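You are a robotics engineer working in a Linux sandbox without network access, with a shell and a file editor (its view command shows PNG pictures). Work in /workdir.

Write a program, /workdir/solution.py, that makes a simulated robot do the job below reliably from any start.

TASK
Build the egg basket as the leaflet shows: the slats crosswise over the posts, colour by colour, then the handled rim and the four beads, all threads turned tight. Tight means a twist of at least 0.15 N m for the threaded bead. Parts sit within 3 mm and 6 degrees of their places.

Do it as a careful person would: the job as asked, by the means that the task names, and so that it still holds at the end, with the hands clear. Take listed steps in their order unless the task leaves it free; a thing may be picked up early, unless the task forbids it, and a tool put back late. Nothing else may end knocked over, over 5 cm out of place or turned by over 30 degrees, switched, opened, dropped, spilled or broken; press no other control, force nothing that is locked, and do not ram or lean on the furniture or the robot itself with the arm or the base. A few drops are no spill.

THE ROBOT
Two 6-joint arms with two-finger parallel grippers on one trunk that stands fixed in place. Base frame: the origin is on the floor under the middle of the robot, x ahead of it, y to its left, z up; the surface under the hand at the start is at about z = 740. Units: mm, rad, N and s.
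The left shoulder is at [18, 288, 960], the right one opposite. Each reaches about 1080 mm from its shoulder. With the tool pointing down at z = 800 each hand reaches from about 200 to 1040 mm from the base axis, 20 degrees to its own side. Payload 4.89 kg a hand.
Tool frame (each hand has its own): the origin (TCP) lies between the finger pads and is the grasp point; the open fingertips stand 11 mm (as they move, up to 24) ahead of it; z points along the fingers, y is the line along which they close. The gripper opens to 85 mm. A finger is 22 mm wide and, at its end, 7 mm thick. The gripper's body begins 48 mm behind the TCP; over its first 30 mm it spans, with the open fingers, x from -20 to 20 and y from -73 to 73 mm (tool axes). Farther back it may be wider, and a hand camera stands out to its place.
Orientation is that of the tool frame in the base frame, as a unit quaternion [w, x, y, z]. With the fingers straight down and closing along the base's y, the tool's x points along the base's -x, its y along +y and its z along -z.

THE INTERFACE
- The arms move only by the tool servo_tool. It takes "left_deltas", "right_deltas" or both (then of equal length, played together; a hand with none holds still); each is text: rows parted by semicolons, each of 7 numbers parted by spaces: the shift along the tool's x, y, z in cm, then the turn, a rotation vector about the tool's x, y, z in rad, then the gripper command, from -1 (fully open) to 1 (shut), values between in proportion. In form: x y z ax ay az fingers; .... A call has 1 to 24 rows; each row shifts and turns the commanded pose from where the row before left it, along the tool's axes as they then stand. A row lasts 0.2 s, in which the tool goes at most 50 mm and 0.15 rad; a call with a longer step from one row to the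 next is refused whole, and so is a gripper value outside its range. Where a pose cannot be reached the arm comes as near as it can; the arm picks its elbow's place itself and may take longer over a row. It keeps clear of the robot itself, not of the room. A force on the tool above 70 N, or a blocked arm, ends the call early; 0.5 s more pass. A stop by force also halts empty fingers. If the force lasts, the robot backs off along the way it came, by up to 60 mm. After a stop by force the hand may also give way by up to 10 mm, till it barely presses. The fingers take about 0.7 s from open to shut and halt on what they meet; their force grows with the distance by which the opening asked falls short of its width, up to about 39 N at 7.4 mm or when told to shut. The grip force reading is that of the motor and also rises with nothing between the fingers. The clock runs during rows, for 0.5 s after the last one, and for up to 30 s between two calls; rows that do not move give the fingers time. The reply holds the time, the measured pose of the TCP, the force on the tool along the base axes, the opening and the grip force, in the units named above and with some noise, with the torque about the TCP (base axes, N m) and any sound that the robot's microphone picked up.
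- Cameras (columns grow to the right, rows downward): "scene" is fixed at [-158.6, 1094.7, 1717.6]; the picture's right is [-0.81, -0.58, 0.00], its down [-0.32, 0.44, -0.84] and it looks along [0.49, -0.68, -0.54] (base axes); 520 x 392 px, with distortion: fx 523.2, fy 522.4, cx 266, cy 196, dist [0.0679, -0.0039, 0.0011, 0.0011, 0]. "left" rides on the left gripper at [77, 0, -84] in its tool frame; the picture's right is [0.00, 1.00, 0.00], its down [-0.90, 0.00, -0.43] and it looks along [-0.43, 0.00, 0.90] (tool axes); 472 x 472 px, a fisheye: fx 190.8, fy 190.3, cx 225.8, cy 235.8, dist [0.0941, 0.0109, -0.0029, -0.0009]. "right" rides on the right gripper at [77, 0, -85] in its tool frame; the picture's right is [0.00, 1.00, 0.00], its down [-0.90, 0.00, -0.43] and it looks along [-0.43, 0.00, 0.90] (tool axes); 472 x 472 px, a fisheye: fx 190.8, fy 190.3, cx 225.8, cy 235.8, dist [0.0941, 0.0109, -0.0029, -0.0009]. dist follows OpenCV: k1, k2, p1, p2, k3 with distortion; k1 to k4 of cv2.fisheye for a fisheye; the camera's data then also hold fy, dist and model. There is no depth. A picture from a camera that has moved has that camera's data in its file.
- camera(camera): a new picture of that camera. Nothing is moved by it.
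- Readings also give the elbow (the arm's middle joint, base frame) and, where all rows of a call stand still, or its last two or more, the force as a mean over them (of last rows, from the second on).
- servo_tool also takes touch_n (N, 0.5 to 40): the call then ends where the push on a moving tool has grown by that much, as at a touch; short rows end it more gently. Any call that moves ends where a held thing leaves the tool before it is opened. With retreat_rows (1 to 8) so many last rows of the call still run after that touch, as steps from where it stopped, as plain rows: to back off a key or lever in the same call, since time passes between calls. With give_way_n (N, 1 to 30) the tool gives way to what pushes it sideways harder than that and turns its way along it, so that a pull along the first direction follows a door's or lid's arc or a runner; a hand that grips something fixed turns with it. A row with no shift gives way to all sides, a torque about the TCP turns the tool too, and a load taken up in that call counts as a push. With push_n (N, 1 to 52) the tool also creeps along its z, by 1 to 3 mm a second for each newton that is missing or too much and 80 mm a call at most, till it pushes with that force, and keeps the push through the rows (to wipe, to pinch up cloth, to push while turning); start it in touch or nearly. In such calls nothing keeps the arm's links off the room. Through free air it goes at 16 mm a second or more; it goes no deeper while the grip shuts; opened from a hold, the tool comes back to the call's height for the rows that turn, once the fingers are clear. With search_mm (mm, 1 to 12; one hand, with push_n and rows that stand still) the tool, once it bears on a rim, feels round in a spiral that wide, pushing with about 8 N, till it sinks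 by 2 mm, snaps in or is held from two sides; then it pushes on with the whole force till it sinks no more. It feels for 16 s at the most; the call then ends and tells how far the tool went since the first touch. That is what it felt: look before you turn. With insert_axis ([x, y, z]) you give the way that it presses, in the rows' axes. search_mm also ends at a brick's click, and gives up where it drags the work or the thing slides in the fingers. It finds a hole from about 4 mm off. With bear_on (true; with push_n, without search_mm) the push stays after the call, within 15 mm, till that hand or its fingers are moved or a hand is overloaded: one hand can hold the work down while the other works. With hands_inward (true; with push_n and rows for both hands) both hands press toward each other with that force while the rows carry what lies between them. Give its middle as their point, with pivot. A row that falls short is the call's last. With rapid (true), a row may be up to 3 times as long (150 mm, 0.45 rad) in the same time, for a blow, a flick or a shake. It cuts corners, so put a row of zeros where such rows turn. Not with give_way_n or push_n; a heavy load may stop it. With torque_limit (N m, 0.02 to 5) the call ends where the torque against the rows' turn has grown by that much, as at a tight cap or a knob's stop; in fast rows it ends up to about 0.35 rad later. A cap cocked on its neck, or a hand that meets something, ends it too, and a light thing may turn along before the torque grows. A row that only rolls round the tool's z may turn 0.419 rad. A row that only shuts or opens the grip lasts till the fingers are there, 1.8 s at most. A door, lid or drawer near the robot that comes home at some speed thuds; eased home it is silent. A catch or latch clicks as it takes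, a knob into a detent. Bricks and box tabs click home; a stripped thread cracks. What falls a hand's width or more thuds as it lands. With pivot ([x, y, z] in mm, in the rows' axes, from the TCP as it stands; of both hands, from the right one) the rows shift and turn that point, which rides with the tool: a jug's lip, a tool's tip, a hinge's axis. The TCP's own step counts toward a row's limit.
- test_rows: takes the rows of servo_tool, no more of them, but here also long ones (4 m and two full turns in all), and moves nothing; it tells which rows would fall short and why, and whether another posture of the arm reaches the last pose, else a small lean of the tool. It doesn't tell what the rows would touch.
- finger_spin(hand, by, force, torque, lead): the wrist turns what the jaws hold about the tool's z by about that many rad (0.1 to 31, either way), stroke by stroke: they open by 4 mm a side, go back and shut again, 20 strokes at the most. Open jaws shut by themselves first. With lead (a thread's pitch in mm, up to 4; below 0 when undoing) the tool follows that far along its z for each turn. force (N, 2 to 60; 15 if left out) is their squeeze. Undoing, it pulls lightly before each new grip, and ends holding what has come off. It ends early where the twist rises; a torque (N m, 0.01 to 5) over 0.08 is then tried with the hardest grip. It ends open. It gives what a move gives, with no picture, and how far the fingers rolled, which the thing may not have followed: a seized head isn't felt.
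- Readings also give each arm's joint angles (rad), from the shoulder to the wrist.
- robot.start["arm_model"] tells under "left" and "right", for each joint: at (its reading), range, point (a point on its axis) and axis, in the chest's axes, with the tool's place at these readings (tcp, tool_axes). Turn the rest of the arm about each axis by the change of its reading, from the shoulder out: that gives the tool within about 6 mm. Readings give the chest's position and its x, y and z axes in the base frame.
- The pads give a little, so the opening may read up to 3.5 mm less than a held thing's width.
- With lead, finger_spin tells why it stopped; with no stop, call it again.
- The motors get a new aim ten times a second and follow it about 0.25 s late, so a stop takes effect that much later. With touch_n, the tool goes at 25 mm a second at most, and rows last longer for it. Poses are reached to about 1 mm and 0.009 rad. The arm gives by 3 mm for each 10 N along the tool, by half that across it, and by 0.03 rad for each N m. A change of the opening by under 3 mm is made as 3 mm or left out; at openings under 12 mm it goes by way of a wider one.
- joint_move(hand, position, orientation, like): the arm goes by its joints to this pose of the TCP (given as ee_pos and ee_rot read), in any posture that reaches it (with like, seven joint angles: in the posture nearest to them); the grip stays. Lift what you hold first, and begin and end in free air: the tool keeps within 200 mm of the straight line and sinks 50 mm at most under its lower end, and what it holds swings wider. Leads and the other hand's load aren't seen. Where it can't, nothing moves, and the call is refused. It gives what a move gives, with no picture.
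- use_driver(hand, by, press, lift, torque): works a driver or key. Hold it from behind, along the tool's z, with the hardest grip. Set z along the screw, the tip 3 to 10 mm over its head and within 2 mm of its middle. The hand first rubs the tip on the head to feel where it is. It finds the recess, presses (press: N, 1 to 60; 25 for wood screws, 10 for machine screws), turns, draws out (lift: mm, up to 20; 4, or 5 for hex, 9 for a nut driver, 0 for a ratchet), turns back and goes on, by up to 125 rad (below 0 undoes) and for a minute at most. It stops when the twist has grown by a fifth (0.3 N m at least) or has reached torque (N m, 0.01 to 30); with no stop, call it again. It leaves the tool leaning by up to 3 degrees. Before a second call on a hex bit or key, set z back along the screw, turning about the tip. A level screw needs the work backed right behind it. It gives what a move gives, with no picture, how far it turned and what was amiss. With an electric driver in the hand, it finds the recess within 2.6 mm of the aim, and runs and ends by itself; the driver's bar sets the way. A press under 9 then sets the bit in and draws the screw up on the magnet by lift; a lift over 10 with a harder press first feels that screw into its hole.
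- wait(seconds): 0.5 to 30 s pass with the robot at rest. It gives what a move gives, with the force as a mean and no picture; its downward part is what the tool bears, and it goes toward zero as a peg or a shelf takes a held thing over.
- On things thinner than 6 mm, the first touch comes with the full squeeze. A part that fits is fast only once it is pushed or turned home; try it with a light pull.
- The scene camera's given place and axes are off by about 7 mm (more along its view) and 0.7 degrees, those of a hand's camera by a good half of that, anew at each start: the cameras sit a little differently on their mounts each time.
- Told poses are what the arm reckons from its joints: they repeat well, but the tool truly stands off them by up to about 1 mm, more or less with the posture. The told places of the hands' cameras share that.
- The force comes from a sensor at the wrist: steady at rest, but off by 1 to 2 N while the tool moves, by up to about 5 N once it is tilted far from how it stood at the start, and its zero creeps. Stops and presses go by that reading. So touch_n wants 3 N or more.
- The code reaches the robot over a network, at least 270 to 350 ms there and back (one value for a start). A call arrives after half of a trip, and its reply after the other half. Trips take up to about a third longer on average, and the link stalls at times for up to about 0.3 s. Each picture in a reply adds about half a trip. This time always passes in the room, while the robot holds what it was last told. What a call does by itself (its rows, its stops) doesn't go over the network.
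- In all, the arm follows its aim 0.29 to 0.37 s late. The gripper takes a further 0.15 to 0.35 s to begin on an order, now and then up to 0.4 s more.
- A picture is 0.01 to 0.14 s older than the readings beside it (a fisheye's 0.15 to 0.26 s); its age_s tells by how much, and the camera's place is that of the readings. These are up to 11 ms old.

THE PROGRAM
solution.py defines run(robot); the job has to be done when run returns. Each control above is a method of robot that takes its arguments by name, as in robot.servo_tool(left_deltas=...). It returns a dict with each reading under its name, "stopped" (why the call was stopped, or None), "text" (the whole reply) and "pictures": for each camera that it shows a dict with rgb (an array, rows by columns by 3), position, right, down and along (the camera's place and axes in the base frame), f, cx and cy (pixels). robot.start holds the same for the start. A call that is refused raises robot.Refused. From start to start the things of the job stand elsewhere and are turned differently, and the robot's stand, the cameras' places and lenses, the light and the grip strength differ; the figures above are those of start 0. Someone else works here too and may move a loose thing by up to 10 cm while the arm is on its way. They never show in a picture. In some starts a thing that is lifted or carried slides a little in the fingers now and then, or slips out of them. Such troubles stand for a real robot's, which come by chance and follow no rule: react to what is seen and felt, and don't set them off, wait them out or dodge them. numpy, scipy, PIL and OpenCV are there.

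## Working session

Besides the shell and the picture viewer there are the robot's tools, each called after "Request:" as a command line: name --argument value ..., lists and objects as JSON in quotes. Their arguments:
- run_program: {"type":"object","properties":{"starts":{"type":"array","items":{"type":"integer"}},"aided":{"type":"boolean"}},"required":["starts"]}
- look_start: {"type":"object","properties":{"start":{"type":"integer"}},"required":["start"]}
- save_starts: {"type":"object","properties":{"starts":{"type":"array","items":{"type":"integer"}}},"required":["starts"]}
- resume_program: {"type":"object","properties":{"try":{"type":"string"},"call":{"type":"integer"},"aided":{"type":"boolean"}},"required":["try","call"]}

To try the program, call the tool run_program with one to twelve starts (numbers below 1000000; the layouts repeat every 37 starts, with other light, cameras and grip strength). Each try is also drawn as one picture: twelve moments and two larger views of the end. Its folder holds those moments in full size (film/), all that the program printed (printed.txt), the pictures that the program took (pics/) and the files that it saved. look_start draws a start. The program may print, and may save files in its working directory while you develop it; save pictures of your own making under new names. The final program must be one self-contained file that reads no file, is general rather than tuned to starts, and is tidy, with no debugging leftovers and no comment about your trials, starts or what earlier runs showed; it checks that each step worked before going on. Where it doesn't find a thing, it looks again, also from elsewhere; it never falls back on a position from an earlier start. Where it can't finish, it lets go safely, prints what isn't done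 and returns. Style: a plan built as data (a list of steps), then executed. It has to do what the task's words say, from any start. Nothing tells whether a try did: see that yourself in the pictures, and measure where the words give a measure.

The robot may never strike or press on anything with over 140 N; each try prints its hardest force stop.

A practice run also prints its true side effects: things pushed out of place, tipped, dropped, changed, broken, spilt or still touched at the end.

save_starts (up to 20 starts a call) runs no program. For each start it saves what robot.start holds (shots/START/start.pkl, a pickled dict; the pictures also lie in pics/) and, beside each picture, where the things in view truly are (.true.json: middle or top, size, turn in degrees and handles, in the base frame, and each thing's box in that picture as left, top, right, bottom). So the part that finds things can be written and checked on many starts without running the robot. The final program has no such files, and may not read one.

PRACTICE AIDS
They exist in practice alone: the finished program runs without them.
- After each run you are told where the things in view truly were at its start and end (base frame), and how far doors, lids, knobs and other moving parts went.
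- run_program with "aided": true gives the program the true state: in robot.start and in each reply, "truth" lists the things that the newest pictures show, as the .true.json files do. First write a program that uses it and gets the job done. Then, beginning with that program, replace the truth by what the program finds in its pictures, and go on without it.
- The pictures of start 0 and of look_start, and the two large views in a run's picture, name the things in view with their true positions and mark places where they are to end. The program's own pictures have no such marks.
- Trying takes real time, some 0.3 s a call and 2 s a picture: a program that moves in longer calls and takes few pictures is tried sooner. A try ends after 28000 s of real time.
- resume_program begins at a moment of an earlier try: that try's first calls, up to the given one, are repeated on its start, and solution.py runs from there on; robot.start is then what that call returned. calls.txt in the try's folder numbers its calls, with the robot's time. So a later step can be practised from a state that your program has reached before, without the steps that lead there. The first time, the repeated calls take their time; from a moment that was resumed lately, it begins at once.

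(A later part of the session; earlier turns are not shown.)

```bash
cd /workdir; cat src/a_geometry.py src/b_fitting.py
```

```text
"""Builds the egg basket: three layers of slats, the handled rim and four threaded beads.

Parts are found by colour in the hand cameras' pictures and placed exactly by fitting their
known outlines to the pictures' edges. Lengths are in mm, angles in rad, poses are 4 x 4 matrices.
"""
from dataclasses import dataclass
from itertools import product

import cv2
import numpy as np
from scipy.ndimage import gaussian_filter1d
from scipy.spatial.transform import Rotation

PI = np.pi

# The kit. Every part has its origin in the middle of its underside.
POST = 52.0            # posts and holes lie this far from the middle
BOARD_TOP = 9.0
SHOULDER_TOP = 52.0    # where a wooden post ends and its threaded stud begins
STUD_TOP = 63.0
SLAT_HEIGHT = 12.0
RIM_HEIGHT = 98.0
BEAD_HEIGHT = 24.0
BEAD_SEAT = 53.0       # the top of the rim's plate in the finished basket
HOLE_RADIUS = 4.75
CORNERS = [(sx * POST, sy * POST) for sx, sy in product((1, -1), repeat=2)]


class Trouble(Exception):
    """A step did not work out."""


# ---------------------------------------------------------------- poses

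def frame(position=(0, 0, 0), turn=(0, 0, 0)):
    pose = np.eye(4)
    pose[:3, :3] = Rotation.from_rotvec(turn).as_matrix()
    pose[:3, 3] = position
    return pose


def flat(x, y, z, yaw=0.0):
    return frame((x, y, z), (0, 0, yaw))


def twist(six):
    return frame(six[:3], six[3:])


def inverse(pose):
    return np.linalg.inv(pose)


def carry(pose, points):
    return np.asarray(points, float) @ pose[:3, :3].T + pose[:3, 3]


def turn_of(pose):
    return Rotation.from_matrix(pose[:3, :3]).as_rotvec()


def yaw_of(pose):
    return np.arctan2(-pose[0, 1], pose[1, 1])


def lean_of(pose):
    """The angle between the pose's z axis and the upward direction."""
    return np.arccos(np.clip(pose[2, 2], -1, 1))


def raised(pose, by):
    return frame((0, 0, by)) @ pose


def backed(tool, by):
    return tool @ frame((0, 0, -by))


def rolled(tool, angle):
    return tool @ frame(turn=(0, 0, angle))


def wrap(angle, period=2 * PI):
    return (angle + period / 2) % period - period / 2


def length(vectors):
    return np.linalg.norm(vectors, axis=-1)


def unit(vectors):
    return vectors / (length(vectors)[..., None] + 1e-12)


def apart(one, other):
    """The level distance between two poses."""
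    return length(one[:2, 3] - other[:2, 3])


DOWN = frame(turn=(0, PI, 0))
HALF_TURN = flat(0, 0, 0, PI)
UP = np.array([0.0, 0.0, 1.0])


def pointing_down(x, y, z, yaw=0.0, lean=0.0):
    """A tool pose with the fingers down, or leaning away from the camera's side."""
    return flat(x, y, z, yaw) @ frame(turn=(0, -lean, 0)) @ DOWN


# ---------------------------------------------------------------- shapes

@dataclass
class Block:
    """A box that stands for some solid piece; a piece hides no edge of its own group."""
    pose: np.ndarray
    half: np.ndarray
    group: int = 0

    def distance(self, points):
        beyond = np.abs(carry(inverse(self.pose), points)) - self.half
        return length(np.maximum(beyond, 0)) + np.minimum(beyond.max(-1), 0)

    def hides(self, points, eye, margin):
        back = inverse(self.pose)
        start = carry(back, points)
        way = carry(back, eye) - start + 1e-9
        one, other = (-self.half - margin - start) / way, (self.half + margin - start) / way
        enter, leave = np.minimum(one, other).max(1), np.maximum(one, other).min(1)
        return (enter < leave) & (leave > 0) & (enter < 1)

    def points(self, spacing=6.0):
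        axes = [np.linspace(-h, h, int(np.ceil(2 * h / spacing)) + 1) for h in self.half]
        return carry(self.pose, np.stack(np.meshgrid(*axes), -1).reshape(-1, 3))


def box(low, high, group=0):
    low, high = np.array(low, float), np.array(high, float)
    return Block(frame((low + high) / 2), np.abs(high - low) / 2, group)


def edge(points, tangents, weight=1.0, group=0):
    """Edge samples as rows of point, tangent, weight and group."""
    rows = np.empty((len(points), 8))
    rows[:, :3], rows[:, 3:6], rows[:, 6], rows[:, 7] = points, tangents, weight, group
    return rows


def along(start, end, spacing):
    start, end = np.array(start, float), np.array(end, float)
    count = max(2, round(length(end - start) / spacing))
    return start + np.linspace(0, 1, count)[:, None] * (end - start), unit(end - start)


def wall_edges(start, end, height, eye, spacing=5.0):
    """The upper and, if the wall is in view, the lower edge of a wall that faces to the right."""
    foot, tangent = along((*start, 0), (*end, 0), spacing)
    top = foot + height * UP
    outward = np.cross(tangent, UP)
    if (eye - top[0]) @ outward <= 0:
        return [edge(top, tangent)]
    width = length(np.cross(unit(top - eye), unit(foot - eye)) @ tangent[:, None])
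    weight = np.where((width > 0.002) & (width < 0.016), 0.3, 0.8)
    return [edge(top, tangent, weight), edge(foot, tangent, weight)]


def ring_edge(x, y, z, radius, weight=1.0, count=12):
    angle = np.arange(count) * 2 * PI / count
    spoke = np.stack([np.cos(angle), np.sin(angle), 0 * angle], 1)
    return edge((x, y, z) + radius * spoke, np.cross(UP, spoke), weight)


def rod_edges(x, y, radius, low, high, eye, group, weight=1.0):
    side = radius * unit(np.cross(UP, eye - (x, y, 0)))
    return [edge(*along((x, y, low) + s * side, (x, y, high) + s * side, 3.0), weight, group)
            for s in (1, -1)]


def quarter_turns(points):
    return [carry(flat(0, 0, 0, k * PI / 2), points) for k in range(4)]


def board_outline(eye, rounding=2.0):
    edges = []
    inner = 66 - rounding
    for start, end in quarter_turns([(inner, -60, 0), (inner, 60, 0)]):
        core, tangent = along(start, end, 4.0)
        outward = np.cross(tangent, UP)
        side_seen = (eye - start) @ outward > rounding
        core[:, 2] = rounding if side_seen else BOARD_TOP - rounding
        normal = unit(np.cross(tangent, eye - core))
        edges.append(edge(core + rounding * normal, tangent, 0.6 if side_seen else 1.0))
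    for group, (x, y) in enumerate(CORNERS, 1):
        edges += rod_edges(x, y, 4.0, BOARD_TOP + 5, SHOULDER_TOP - 2, eye, group)
        edges += rod_edges(x, y, 3.0, SHOULDER_TOP + 3, STUD_TOP - 2, eye, group, 0.7)
    return edges


def slat_outline(eye):
    edges = []
    for s in (1, -1):
        edges += wall_edges((63 * s, 9 * s), (-63 * s, 9 * s), SLAT_HEIGHT, eye)
        edges += wall_edges((66 * s, -6 * s), (66 * s, 6 * s), SLAT_HEIGHT, eye, 3.0)
        edges.append(ring_edge(s * POST, 0, SLAT_HEIGHT, HOLE_RADIUS))
    return edges


def rim_outline(eye):
    edges = [ring_edge(x, y, 8, HOLE_RADIUS) for x, y in CORNERS]
    for s in (1, -1):
        for start, end in [((63, 63), (-63, 63)), ((-38, 41), (38, 41)), ((41, 38), (41, -38)),
                           ((63, -38), (63, 38)), ((66, 44), (66, 60)), ((66, -60), (66, -44))]:
            edges += wall_edges(s * np.array(start), s * np.array(end), 8, eye, 6.0)
        angle = np.linspace(0, PI, 25)
        spoke = np.stack([np.cos(angle), 0 * angle, np.sin(angle)], 1)
        arch = (0, 8 * s, 44) + 54 * spoke
        seen = ((eye - arch) * spoke).sum(1) > 5
        edges.append(edge(arch[seen], np.cross((0, 1, 0), spoke[seen]), 0.7, 1))
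    return edges


BEAD_PROFILE = np.array([(12.7, 5.0), (11.7, 8.0), (9.3, 10.5), (7.0, 12.0)])  # radius, height from the middle


def bead_outline(eye, count=32):
    middle = np.array([0, 0, BEAD_HEIGHT / 2])
    sight = unit(eye - middle)
    across = unit(np.cross(sight, (0.6, 0.8, 0.0) if abs(sight[2]) > 0.99 else UP))
    angle = (np.arange(count)[:, None] + 0.5) * 2 * PI / count
    spoke = np.cos(angle) * across + np.sin(angle) * np.cross(sight, across)
    slant = 14.0 / length(eye - middle)
    normal = np.sqrt(1 - slant ** 2) * spoke + slant * sight
    farthest = (np.stack([length(normal[:, :2]), np.abs(normal[:, 2])], 1) @ BEAD_PROFILE.T).argmax(1)
    radius, height = BEAD_PROFILE[farthest].T
    points = np.column_stack([radius[:, None] * unit(normal[:, :2]), height * np.sign(normal[:, 2])])
    face = ring_edge(0, 0, BEAD_HEIGHT * (sight[2] > 0), BEAD_PROFILE[-1, 0], count=16)
    near_half = face[:, :2] @ sight[:2] > -1.0
    return [edge(middle + points, np.cross(sight, spoke)), face[near_half]]


def arch_blocks():
    legs = [box((50 * s, -8, 8), (54 * s, 8, 44), 1) for s in (1, -1)]
    bow = [Block(frame((0, 0, 44), (0, -a, 0)) @ frame((52, 0, 0)), np.array([2.0, 8.0, 8.5]), 1)
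           for a in (np.arange(10) + 0.5) * PI / 10]
    return legs + bow


class Shape:
    def __init__(self, name, outline, blocks):
        self.name, self.outline, self.blocks = name, outline, blocks
        self.points = np.vstack([block.points() for block in blocks])
        self.half = self.points[:, :2].max(0)

    def gap(self, pose, points):
        """How far level points lie outside the rectangle round the shape at this pose."""
        beyond = np.abs((points - pose[:2, 3]) @ flat(0, 0, 0, yaw_of(pose))[:2, :2]) - self.half
        return length(np.maximum(beyond, 0)) + np.minimum(beyond.max(-1), 0)


BOARD = Shape("board", board_outline,
              [box((-66, -66, 0), (66, 66, BOARD_TOP))]
              + [box((x - 3.5, y - 3.5, BOARD_TOP), (x + 3.5, y + 3.5, STUD_TOP), group)
                 for group, (x, y) in enumerate(CORNERS, 1)])
SLAT = Shape("slat", slat_outline, [box((-66, -9, 0), (66, 9, SLAT_HEIGHT))])
RIM = Shape("rim", rim_outline,
            [box((-66, 41 * s, 0), (66, 63 * s, 8)) for s in (1, -1)]
            + [box((41 * s, -41, 0), (63 * s, 41, 8)) for s in (1, -1)] + arch_blocks())
BEAD = Shape("bead", bead_outline,
             [Block(flat(0, 0, 12, a), np.array([12.0, 5.0, 12.0])) for a in np.arange(4) * PI / 4])


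def fingertip(opening):
    """How far the fingertips stand ahead of the TCP; they swing on 57.5 mm links."""
    return np.sqrt(57.5 ** 2 - (opening / 2 - 5.5) ** 2) - 33.0


def finger_blocks(opening):
    """The fingers, their links and the palm, in the tool frame."""
    gap, tip = opening / 2, fingertip(opening)
    blocks = [box((-20, -45, -54), (20, 45, -70)), box((-38, -45, -62), (38, 45, -150))]
    for s in (1, -1):
        blocks += [box((-11, s * gap, tip), (11, s * (gap + 8), tip - 20)),
                   box((-11, s * gap, tip - 20), (11, s * (gap + 14), tip - 38)),
                   box((-14, s * gap, tip - 38), (14, s * (gap + 22), tip - 46)),
                   box((-20, s * (gap - 2), tip - 46), (20, s * (gap + 20), -62))]
        wrist = np.array([0, s * (gap + 26), tip - 51])
        knuckle = np.array([0, s * (58 + opening / 20), -65 - opening / 4])
        way = wrist - knuckle
        blocks.append(Block(frame((wrist + knuckle) / 2, (-np.arctan2(way[1], way[2]), 0, 0)),
                            np.array([14.0, 7.0, length(way) / 2 + 6])))
    return blocks


CAMERA_BLOCK = box((30, -24, -66), (100, 24, -125))


@dataclass(eq=False)
class Part:
    """A part's pose is given in the tool frame of its holder, in the frame of its base,
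    or else in the robot's base frame."""
    shape: Shape
    colour: str
    pose: np.ndarray
    holder: object = None
    base: object = None

    def place(self, tool=None):
        if self.holder is not None:
            return (self.holder.pose if tool is None else tool) @ self.pose
        return self.pose if self.base is None else self.base.pose @ self.pose

    def points(self):
        return carry(self.place(), self.shape.points)

    def __str__(self):
        return f"{self.colour} {self.shape.name}"


# ---------------------------------------------------------------- pictures and outline fitting

class View:
    """One picture of a hand's fisheye camera."""

    def __init__(self, picture, hand):
        self.hand = hand
        self.lens = picture
        self.light = ((np.asarray(picture["rgb"]) / 255.0) ** 2.2).astype(np.float32)
        self.told = camera_pose(picture)
        self.tool = self.told @ inverse(hand.mount)
        self.fingers = finger_blocks(hand.opening)

    @property
    def camera(self):
        return self.told @ twist(self.hand.mount_error)

    def project(self, points):
        camera = self.camera
        x, y, z = np.moveaxis((points - camera[:3, 3]) @ camera[:3, :3], -1, 0)
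        off_axis = np.hypot(x, y) + 1e-9
        angle = np.arctan2(off_axis, z)
        bent = np.polyval([*self.lens["dist"][3::-1], 1], np.minimum(angle, 1.5) ** 2)
        scale = angle * bent / off_axis
        return np.stack([self.lens["f"] * scale * x + self.lens["cx"],
                         self.lens["fy"] * scale * y + self.lens["cy"]], -1)

    def sample(self, pixels):
        pixels = pixels.astype(np.float32)
        return cv2.remap(self.light, pixels[..., 0], pixels[..., 1], cv2.INTER_CUBIC)

    def in_field(self, pixels):
        size = np.array(self.light.shape[1::-1])
        from_axis = length(pixels - (self.lens["cx"], self.lens["cy"]))
        return (from_axis < 0.47 * size.min()) & ((pixels > 4) & (pixels < size - 5)).all(-1)

    def past_fingers(self, points, margin=2.0):
        back = inverse(self.tool)
        points, eye = carry(back, points), carry(back, self.camera[:3, 3])
        return ~np.any([block.hides(points, eye, margin) for block in self.fingers], axis=0)

    def shows(self, part):
        return part.holder is None or part.holder is self.hand


def camera_pose(picture):
    pose = frame(picture["position"])
    axes = np.array([picture["right"], picture["down"], picture["along"]], float).T
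    pose[:3, :3] = Rotation.from_matrix(axes).as_matrix()
    return pose


def visible_outline(view, part, parts):
    """The samples of the part's outline that nothing hides in this view, in the part's frame."""
    place, eye = part.place(view.tool), view.camera[:3, 3]
    samples = np.vstack(part.shape.outline(carry(inverse(place), eye)))
    points = carry(place, samples[:, :3])
    seen = view.in_field(view.project(points)) & view.past_fingers(points)
    for other in {part, *parts}:
        if view.shows(other) and seen.any():
            back = inverse(other.place(view.tool))
            own_points, own_eye = carry(back, points), carry(back, eye)
            built = other is not part and (other.base is not None or other is part.base)
            margin = -0.3 if built else 1.0
            for block in other.shape.blocks:
                hidden = block.hides(own_points, own_eye, margin)
                seen &= ~hidden | ((other is part) & (samples[:, 7] == block.group))
    return samples[seen]


def find_edges(view, pixels, normals, reach):
    """For each pixel, the offset along its normal to the best edge nearby, and its contrast."""
    steps = np.arange(-reach - 1.5, reach + 1.51, 0.25)
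    line = pixels[:, None] + steps[None, :, None] * normals[:, None]
    sideways = (normals[:, ::-1] * (-1, 1))[:, None]
    profile = sum(view.sample(line + k * sideways) for k in (-0.8, 0, 0.8)) / 3
    slope = 4 * gaussian_filter1d(profile, 2.0, axis=1, order=1)
    slope = length(slope / np.sqrt(np.abs(profile.mean(1, keepdims=True)) + 0.01))
    peak = np.zeros(slope.shape, bool)
    peak[:, 5:-5] = (slope[:, 5:-5] >= slope[:, 4:-6]) & (slope[:, 5:-5] > slope[:, 6:-4])
    best = np.clip((slope * peak * np.exp(-0.5 * (steps / reach) ** 2)).argmax(1), 1, len(steps) - 2)
    before, at, after = (slope[np.arange(len(best)), best + k] for k in (-1, 0, 1))
    offset = steps[best] + 0.125 * np.clip((before - after) / (before - 2 * at + after - 1e-9), -1, 1)
    return offset, at * peak.any(1)


class Match:
    """A part's outline samples in one view, paired with the edges found there."""
    FAINT, CLEAR = 0.025, 0.08

    def __init__(self, view, part, parts, reach):
        self.view, self.part = view, part
        samples = visible_outline(view, part, parts)
        self.points, self.count = samples[:, :3], len(samples)
        if self.count:
            self.expected = pixels = self.pixels(self.points)
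            tangents = unit(self.pixels(self.points + 0.1 * samples[:, 3:6]) - pixels)
            self.normals = tangents[:, ::-1] * (1, -1)
            offset, contrast = find_edges(view, pixels, self.normals, reach)
            self.edges = pixels + offset[:, None] * self.normals
            self.worth = samples[:, 6]
            self.clarity = (contrast > self.FAINT) * np.minimum(contrast / self.CLEAR, 1)

    def pixels(self, points):
        return self.view.project(carry(self.part.place(self.view.tool), points))

    def misses(self):
        return ((self.pixels(self.points) - self.edges) * self.normals).sum(1)


def match_all(views, group, parts, reach):
    """Matches for a group of parts; a sample counts for little where a neighbouring edge could be taken for its own."""
    matches = []
    for view in views:
        own = [m for m in (Match(view, part, parts, reach) for part in group if view.shows(part)) if m.count]
        for m in own:
            way = np.vstack([other.expected for other in own]) - m.expected[:, None]
            parallel = np.abs(m.normals @ np.vstack([other.normals for other in own]).T) > 0.97
            across = np.abs((way * m.normals[:, None]).sum(-1))
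            beside = parallel & (across > 0.8) & (across < reach + 1.5) & (length(way) < reach + 6)
            m.worth = m.worth * np.where(beside.any(1), 0.3, 1.0)
        matches += own
    return matches


def agreement(views, part, parts, tolerance=0.8):
    """The share of the visible outline of a part, and of all seated on it, that lies on an edge."""
    matches = match_all(views, [part] + [other for other in parts if other.base is part], parts, 1.5)
    hits = sum(m.worth ** 2 @ (np.sqrt(m.clarity) * (np.abs(m.misses()) < tolerance)) for m in matches)
    return hits / max(sum(m.worth @ m.worth for m in matches), 10)


def fit(views, slack, parts, reaches=(4.0, 2.5, 1.5, 1.2), hand=None):
    """Moves the parts in `slack` until their outlines lie on the edges in the views.

    `slack` gives the likely error of each part's three shifts and three turns: in the tool's
    axes for a held part, else in its own. Parts seated on a base move with it.
    With `hand`, the mounting error of that hand's camera is fitted as well.
    """
    free = list(slack)
    first = [part.pose for part in free]
    spread = np.concatenate([slack[part] for part in free] + [MOUNT_SLACK] * (hand is not None))
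    first_error = None if hand is None else hand.mount_error
    riders = [part for part in parts if part.base in slack and part not in slack]

    def assume(values):
        for k, (part, pose) in enumerate(zip(free, first)):
            change = twist(values[6 * k:6 * k + 6])
            part.pose = pose @ change if part.holder is None else change @ pose
        if hand is not None:
            hand.mount_error = first_error + values[-6:]

    values, live = np.zeros(len(spread)), np.flatnonzero(spread)
    for reach in reaches:
        matches = match_all(views, free + riders, parts, reach)
        if not matches:
            return
        trust = np.concatenate([m.worth * m.clarity * (0.8 if m.part in riders else 1.0) for m in matches])

        def misses(at):
            assume(at)
            return np.concatenate([m.misses() for m in matches])

        now = misses(values)
        slopes = np.stack([(misses(values + 1e-3 * spread * (np.arange(len(spread)) == k)) - now) * 1e3
                           for k in live], 1)
        start = values[live] / spread[live]
        step, scale = np.zeros(len(live)), 0.25 * reach
        for _ in range(8):
            weight = trust ** 2 / (scale ** 2 + (now + slopes @ step) ** 2)
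            normal = slopes.T @ (weight[:, None] * slopes) + np.eye(len(live))
            step = -np.linalg.solve(normal, slopes.T @ (weight * now) + start)
        values[live] += step * spread[live]
        assume(values)


MOUNT_SLACK = np.array([4.0, 4.0, 4.0, 0.008, 0.008, 0.008])
ON_TABLE = np.array([5.0, 5.0, 0.3, 0.0, 0.0, 0.08])
```

```bash
cd /workdir; cat src/c_finding.py src/d_hand.py
```

```text
# ---------------------------------------------------------------- finding parts by colour

CELL = 3.0
GRID = np.stack(np.meshgrid(np.arange(210, 1200, CELL), np.arange(-600, 600, CELL), indexing="ij"), -1)
HUES = {"green": (85, 165), "yellow": (39, 72), "pink": (295, 356), "blue": (195, 245), "wood": (18, 56)}


def disc(diameter):
    return cv2.getStructuringElement(cv2.MORPH_ELLIPSE, (int(diameter / CELL) | 1,) * 2)


def level_points(points, height):
    return np.concatenate([points, np.full((*points.shape[:-1], 1), height)], -1)


def stencils(shape, pose):
    """Averaging kernels for the inside of a footprint and for a band round it."""
    steps = np.arange(-38, 39) * CELL
    cells = level_points(np.stack(np.meshgrid(steps, steps, indexing="ij"), -1), pose[2, 3] + 4.0)
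    distance = np.min([b.distance(carry(inverse(pose), cells)) for b in shape.blocks if b.group == 0], axis=0)
    masks = distance < 0, (distance > 7) & (distance < 16)
    return [(mask / mask.sum()).astype(np.float32) for mask in masks]


class Survey:
    """Plans of the table, merged from several views, that tell each spot's colour."""

    def __init__(self, views, table):
        self.views, self.table = views, table
        self.plans = {}

    def plan(self, height=6.0):
        """For each colour, the share of the views that show it at each cell of this level."""
        if height not in self.plans:
            cells = level_points(GRID, self.table + height)
            sums, total = dict.fromkeys([*HUES, "white", "table"], 0.0), 1e-9
            for view in self.views:
                pixels = view.project(cells)
                seen = view.in_field(pixels) & view.past_fingers(cells.reshape(-1, 3), 4.0).reshape(GRID.shape[:2])
                weight = seen * (300 / length(cells - view.camera[:3, 3])) ** 4
                total = total + weight
                for colour, mask in colour_masks(view.sample(pixels), weight).items():
                    sums[colour] = sums[colour] + weight * mask
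            self.plans[height] = {colour: (sums[colour] / total).astype(np.float32) for colour in sums}
        return self.plans[height]

    def candidates(self, pieces, period, count, least=0.35):
        """The likeliest poses of a group of pieces, each a shape, a colour and a pose in the group."""
        best, best_yaw = np.zeros(GRID.shape[:2]), np.zeros(GRID.shape[:2])
        for yaw in np.arange(0, period + 1e-3, np.radians(5)):
            score = 0.0
            for shape, colour, pose in pieces:
                inside, band = stencils(shape, flat(0, 0, 0, yaw) @ pose)
                score = score + cv2.filter2D(self.plan(pose[2, 3] + 6.0)[colour], -1, inside - band) / len(pieces)
            if len(pieces) == 1:
                score = score * (0.25 + 0.75 * cv2.filter2D(self.plan()["table"], -1, band))
            best_yaw[score > best] = yaw
            best = np.maximum(best, score)
        poses = []
        while len(poses) < count and best.max() > least:
            cell = np.unravel_index(best.argmax(), best.shape)
            poses.append(flat(*GRID[cell], self.table, best_yaw[cell]))
            best[pieces[0][0].gap(poses[-1], GRID) < 10] = 0
        return poses

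    def foreign(self, parts):
        """How deep each cell lies in anything that is neither bare table nor a part; below 0 outside."""
        covered = cv2.medianBlur((self.plan()["table"] < 0.55).astype(np.uint8), 3)
        for part in parts:
            covered[part.shape.gap(part.place(), GRID) < (35 if part.base else 14)] = 0
        covered = cv2.morphologyEx(cv2.morphologyEx(covered, cv2.MORPH_CLOSE, disc(26)), cv2.MORPH_OPEN, disc(44))
        inward, outward = (cv2.distanceTransform(mask, cv2.DIST_L2, 5) for mask in (covered, 1 - covered))
        return CELL * (inward - outward)

    def grain_is_crosswise(self, board):
        """Whether the wood's stripes run along the y axis of this pose."""
        steps = np.arange(-42.0, 42.1, 1.0)
        patch = carry(board, level_points(np.stack(np.meshgrid(steps, steps, indexing="ij"), -1), BOARD_TOP))
        stripes = np.zeros(2)
        for view in self.views:
            pixels = view.project(patch)
            if view.in_field(pixels).all() and view.past_fingers(patch.reshape(-1, 3)).all():
                shade = np.log(np.abs(view.sample(pixels)[..., 2]) + 0.01)
                for axis in (0, 1):
                    profile = np.median(shade, axis)
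                    stripes[axis] += np.abs(profile - gaussian_filter1d(profile, 6.0)).mean()
        return stripes[1] > stripes[0]


def colour_masks(light, weight):
    """Sorts the cells of one view by colour, with the table's grey as the white balance."""
    near = (weight > 0.25 * weight.max()) & (GRID[..., 0] > 440)
    ratio = (np.maximum(light, 1e-4) / np.median(light[near], axis=0)) ** (1 / 2.2)
    hue, saturation, value = np.moveaxis(cv2.cvtColor(ratio.astype(np.float32), cv2.COLOR_RGB2HSV), -1, 0)
    masks = {colour: (hue > low) & (hue < high) & (saturation > 0.15) & (value > 0.35)
             for colour, (low, high) in HUES.items()}
    smooth = cv2.blur(value, (2, 2))
    ground = cv2.morphologyEx(smooth, cv2.MORPH_OPEN, disc(48))
    masks["white"] = (saturation < 0.15) & (smooth > 1.12 * ground) & (value > 1.05)
    masks["table"] = (saturation < 0.12) & (value > 0.55) & (value < 1.2) & ~masks["white"]
    return masks


# ---------------------------------------------------------------- the arms

OPEN = 85.0


def reading_pose(reply, name):
    w, x, y, z = reply[name + "_ee_rot"]
    return frame(reply[name + "_ee_pos"], Rotation.from_quat((x, y, z, w)).as_rotvec())


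class Hand:
    """One arm with its gripper and camera. `aim` follows the pose that the rows have commanded."""

    def __init__(self, robot, name):
        self.robot, self.name = robot, name
        self.side = 1 if name == "left" else -1
        self.note(robot.start)
        self.aim = self.pose
        self.asked = self.opening
        self.mount = inverse(self.pose) @ camera_pose(robot.start["pictures"][name])
        self.mount_error = np.zeros(6)
        model = robot.start["arm_model"][name]
        joints, normal = np.array(model["point"]), np.array(model["axis"][1])
        self.shoulder = joints[0] + robot.start["chest position"]
        self.plane_offset = (joints[5] - joints[0]) @ normal
        self.arm_length = sum(length(np.cross(joints[b] - joints[a], normal)) for a, b in ((1, 3), (3, 4)))
        tool_z = np.array(model["tool_axes"][2])
        self.hand_length = (model["tcp"] - joints[5]) @ tool_z
        self.wrist_length = length(np.cross(model["tcp"] - joints[5], tool_z))

    def note(self, reply):
        self.pose = reading_pose(reply, self.name)
        self.opening = reply[self.name + "_grip_width"]
        self.force = np.array(reply[self.name + "_wrist_force"], float)
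        self.torque = np.array(reply[self.name + "_torque"], float)

    def heading(self, tool):
        """The direction of the arm's plane when the tool is at this pose."""
        x, y, _ = carry(tool, (0, 0, -self.hand_length)) - self.shoulder
        return np.arctan2(y, x) - np.arcsin(np.clip(self.plane_offset / np.hypot(x, y), -1, 1))

    def roll(self, tool):
        """How far the last joint stands from the middle of its range at this pose."""
        return wrap(yaw_of(tool) - self.heading(tool))

    def spare_reach(self, tool):
        heading = self.heading(tool)
        normal = np.array([-np.sin(heading), np.cos(heading), 0])
        wrist = carry(tool, (0, 0, -self.hand_length))
        wrist = wrist - self.wrist_length * unit(np.cross(tool[:3, 2], normal))
        return self.arm_length - length(np.cross(wrist - self.shoulder, normal))

    def within_reach(self, tool):
        """The pose, drawn toward the shoulder if the arm is too short for it."""
        inward = unit((self.shoulder - tool[:3, 3]) * (1, 1, 0))
        return frame(1.1 * max(0.0, 8.0 - self.spare_reach(tool)) * inward) @ tool

    def path(self, start, end, pace):
        """Poses from start to end, a row apart, that turn the last joint within its range."""
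        swing = self.heading(end) + self.roll(end) - self.heading(start) - self.roll(start)
        rest = turn_of(inverse(start) @ flat(0, 0, 0, -swing) @ end)
        way = end[:3, 3] - start[:3, 3]
        count = max(1, int(np.ceil(max(length(way) / pace, (abs(swing) + length(rest)) / 0.145))))
        poses = []
        for share in np.arange(1, count + 1) / count:
            pose = flat(0, 0, 0, share * swing) @ start @ frame(turn=share * rest)
            pose[:3, 3] = start[:3, 3] + share * way
            poses.append(self.within_reach(pose))
        return poses

    def rows(self, steps):
        rows, before = [], self.aim
        for after, opening in steps:
            step = inverse(before) @ after
            numbers = [*step[:3, 3] / 10, *turn_of(step), 1 - 2 * min(opening, OPEN) / OPEN]
            rows.append(" ".join(f"{number:.5f}" for number in numbers))
            before = after
        return ";".join(rows)

    def mismatch(self, pose):
        step = inverse(pose) @ self.pose
        return length(step[:3, 3]) + 60 * length(turn_of(step))

    def trust_reading(self):
        """Draws the aim to within the arm's usual error of where the tool really stands."""
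        shift = self.pose[:3, 3] - self.aim[:3, 3]
        turn = turn_of(self.pose @ inverse(self.aim))
        aim = frame(turn=turn - np.clip(turn, -0.006, 0.006)) @ self.aim
        aim[:3, 3] = self.aim[:3, 3] + shift - np.clip(shift, -0.6, 0.6)
        self.aim = aim

    def move(self, *targets, opening=None, pace=40.0, rest=2, **options):
        """Moves through the targets; returns why it stopped short, or None."""
        poses = []
        for start, end in zip((self.aim, *targets), targets):
            poses += self.path(start, end, pace)
        poses += poses[-1:] * rest
        opening = self.asked if opening is None else opening
        stop = play({self: [(pose, opening) for pose in poses]}, **options)
        if not stop and self.mismatch(poses[-1]) > 8:
            return "the pose was not reached"
        return stop

    def go(self, *targets, **options):
        """A move that must get through. The force reading jumps at times, so a touch has to be felt twice."""
        stop = self.move(*targets, **options)
        if stop and "as much as was asked" in stop:
            stop = self.move(targets[-1], **options)
        if stop:
            raise Trouble(f"the {self.name} arm did not get through: {stop}")

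    def grip(self, opening):
        play({self: [(self.aim, opening)]})

    def look(self):
        return View(self.robot.camera(camera=self.name)["pictures"][self.name], self)


def play(moves, **options):
    """Plays each hand's steps (a pose and an opening a row) together; returns why they stopped, or None."""
    lead = next(iter(moves))
    for first in range(0, len(moves[lead]), 24):
        chunks = {hand: steps[first:first + 24] for hand, steps in moves.items()}
        reply = lead.robot.servo_tool(**{hand.name + "_deltas": hand.rows(chunk) for hand, chunk in chunks.items()},
                                      **options)
        for hand, chunk in chunks.items():
            hand.note(reply)
            passed = [hand.aim] + [pose for pose, _ in chunk]
            hand.aim = min(passed, key=hand.mismatch) if reply["stopped"] else passed[-1]
            hand.asked = chunk[-1][1]
        if reply["stopped"]:
            break
    for hand in moves:
        hand.trust_reading()
    return reply["stopped"]
```

```bash
cd /workdir; cat src/e_grasps.py
```

```text
# ---------------------------------------------------------------- choosing grasps and places

@dataclass
class Grasp:
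    tool: np.ndarray    # in the part's frame
    width: float
    cost: float
    for_mounting: bool

    @property
    def opening(self):
        return self.width + 18.0


def grasp_at(point, yaw, lean, width, deepest, cost=0.0, mounts=True):
    """Fingers round this point, their tips up to `deepest` past it but clear of the table."""
    depth = min(deepest, (point[2] - 2.0 - 11 * abs(np.sin(lean))) / np.cos(lean))
    tool = pointing_down(*point, yaw, lean) @ frame((0, 0, depth - fingertip(width)))
    return Grasp(tool, width, cost + 3 * abs(lean), mounts and lean == 0)


LEANS = (0.0, 0.2, 0.4, 0.6)
GRASPS = {
    SLAT: [grasp_at((x, 0, 6), 0, lean, 18, 3.7, abs(x) / 20) for x in (0, 22, -22) for lean in LEANS[:3]],
    BEAD: [grasp_at((0, 0, 12), 0, lean, 26, 5.0) for lean in LEANS],
    RIM: [grasp_at((0, 0, 96), 0, lean, 16, 12.0) for lean in LEANS[:3]]
    + [grasp_at((POST, y, 4), yaw, lean, 22, 2.5, 1.0, False)
       for y, yaw in ((-19, PI / 2), (19, -PI / 2)) for lean in LEANS[1:]],
    BOARD: [grasp_at((POST, y, 40), np.arctan2(y, POST) + side + skew, lean, 8, 22.0, 2 * abs(skew))
            for y in (POST, -POST) for side in (PI / 2, -PI / 2) for skew in (0, 0.45, -0.45) for lean in LEANS[:2]],
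}


def alike_poses(shape, pose):
    """The poses that put a part in the same place."""
    count = 12 if shape is BEAD else 2
    return [pose @ flat(0, 0, 0, 2 * PI * k / count) for k in range(count)]


def gripper_blocks(opening):
    return finger_blocks(opening) + [CAMERA_BLOCK]


def gripper_corners(opening):
    return np.vstack([block.points(1000.0) for block in gripper_blocks(opening)])


def clearance(tool, opening, points):
    near = carry(inverse(tool), points[length(points - tool[:3, 3]) < 190])
    return min([100.0] + [block.distance(near).min() for block in gripper_blocks(opening) if len(near)])


def strain(hand, tool):
    """How awkward a pose is for the arm; infinite if it cannot take it."""
    spare, roll = hand.spare_reach(tool), abs(hand.roll(tool))
    if spare < 10 or roll > 2.4 or hand.side * tool[1, 3] < -200 or tool[2, 2] > -0.5 or abs(tool[2, 1]) > 0.1:
        return np.inf
    return 0.2 * roll ** 2 + max(0.0, 1 - spare / 60) - hand.side * tool[1, 3] / 500


@dataclass
class Transfer:
    """A way to take a part from one pose to another."""
    hand: Hand
    part: Part
    grasp: Grasp
    start: np.ndarray
    goal: np.ndarray
    cost: float


class Table:
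    """The table with what is known to be on it."""

    def __init__(self, height):
        self.height = height
        self.parts = []
        self.foreign = None

    def obstacles(self, without=None):
        return np.vstack([np.empty((0, 3))] + [part.points() for part in self.parts
                                               if part.holder is None and part is not without])

    def backdrop(self):
        """The face of what stands behind the parts, taken to lean back as the leaflet does."""
        cells, depth = GRID[::2, ::2], self.foreign[::2, ::2]
        face = (depth > 0) & (depth < 130) & (cells[..., 0] > 600)
        return np.column_stack([cells[face], self.height + 2 * depth[face]])

    def crowding(self, tool, grasp, obstacles, backdrop):
        """How tight it is round the open gripper; infinite if it would touch."""
        if carry(tool, gripper_corners(grasp.width))[:, 2].min() < self.height + 1.0:
            return np.inf
        room = min(clearance(backed(tool, by), grasp.opening, obstacles) for by in (0, 30, 60))
        if room < 2.5:
            return np.inf
        return max(0.0, 8 - room) / 2 + max(0.0, 12 - clearance(tool, grasp.opening, backdrop)) / 4

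    def best_transfer(self, hands, part, goals, mounting):
        """The least awkward way to bring the part to one of the goals, or None."""
        others, backdrop = self.obstacles(part), self.backdrop()

        def best_of(hand, grasp, poses, crowded):
            best = (np.inf, None)
            for cost, pose in sorted(((strain(hand, pose @ grasp.tool), pose) for pose in poses), key=lambda c: c[0]):
                if cost < best[0] and crowded:
                    obstacles = np.vstack([others, carry(pose, part.shape.points)])
                    cost += self.crowding(pose @ grasp.tool, grasp, obstacles, backdrop)
                best = min(best, (cost, pose), key=lambda c: c[0])
            return best

        transfers = []
        for hand, grasp in product(hands, GRASPS[part.shape]):
            if grasp.for_mounting or not mounting:
                taking, start = best_of(hand, grasp, alike_poses(part.shape, part.pose), True)
                if np.isfinite(taking):
                    leaving, goal = best_of(hand, grasp, goals, not mounting)
                    if np.isfinite(leaving):
                        transfers.append(Transfer(hand, part, grasp, start, goal, grasp.cost + taking + leaving))
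        return min(transfers, key=lambda transfer: transfer.cost, default=None)

    def free_places(self, part, allowed, home, yaws, room):
        """Free poses for the part among the allowed cells, those with room and near home first."""
        allowed = allowed & (self.foreign < -part.shape.half.max() - 30)
        spots = GRID[::5, ::5][allowed[::5, ::5]]
        others = np.unique(np.round(self.obstacles(part)[:, :2] / 6) * 6, axis=0)
        places = []
        for spot, yaw in product(spots, yaws):
            pose = flat(*spot, self.height, yaw)
            gap = part.shape.gap(pose, others).min(initial=room)
            if gap > 10:
                places.append((8 * (room - gap) + length(spot - home) + 150 * abs(yaw - yaws[0]), pose))
        if not places:
            raise Trouble(f"there is no free place for the {part}")
        return [pose for _, pose in sorted(places, key=lambda place: place[0])]
```

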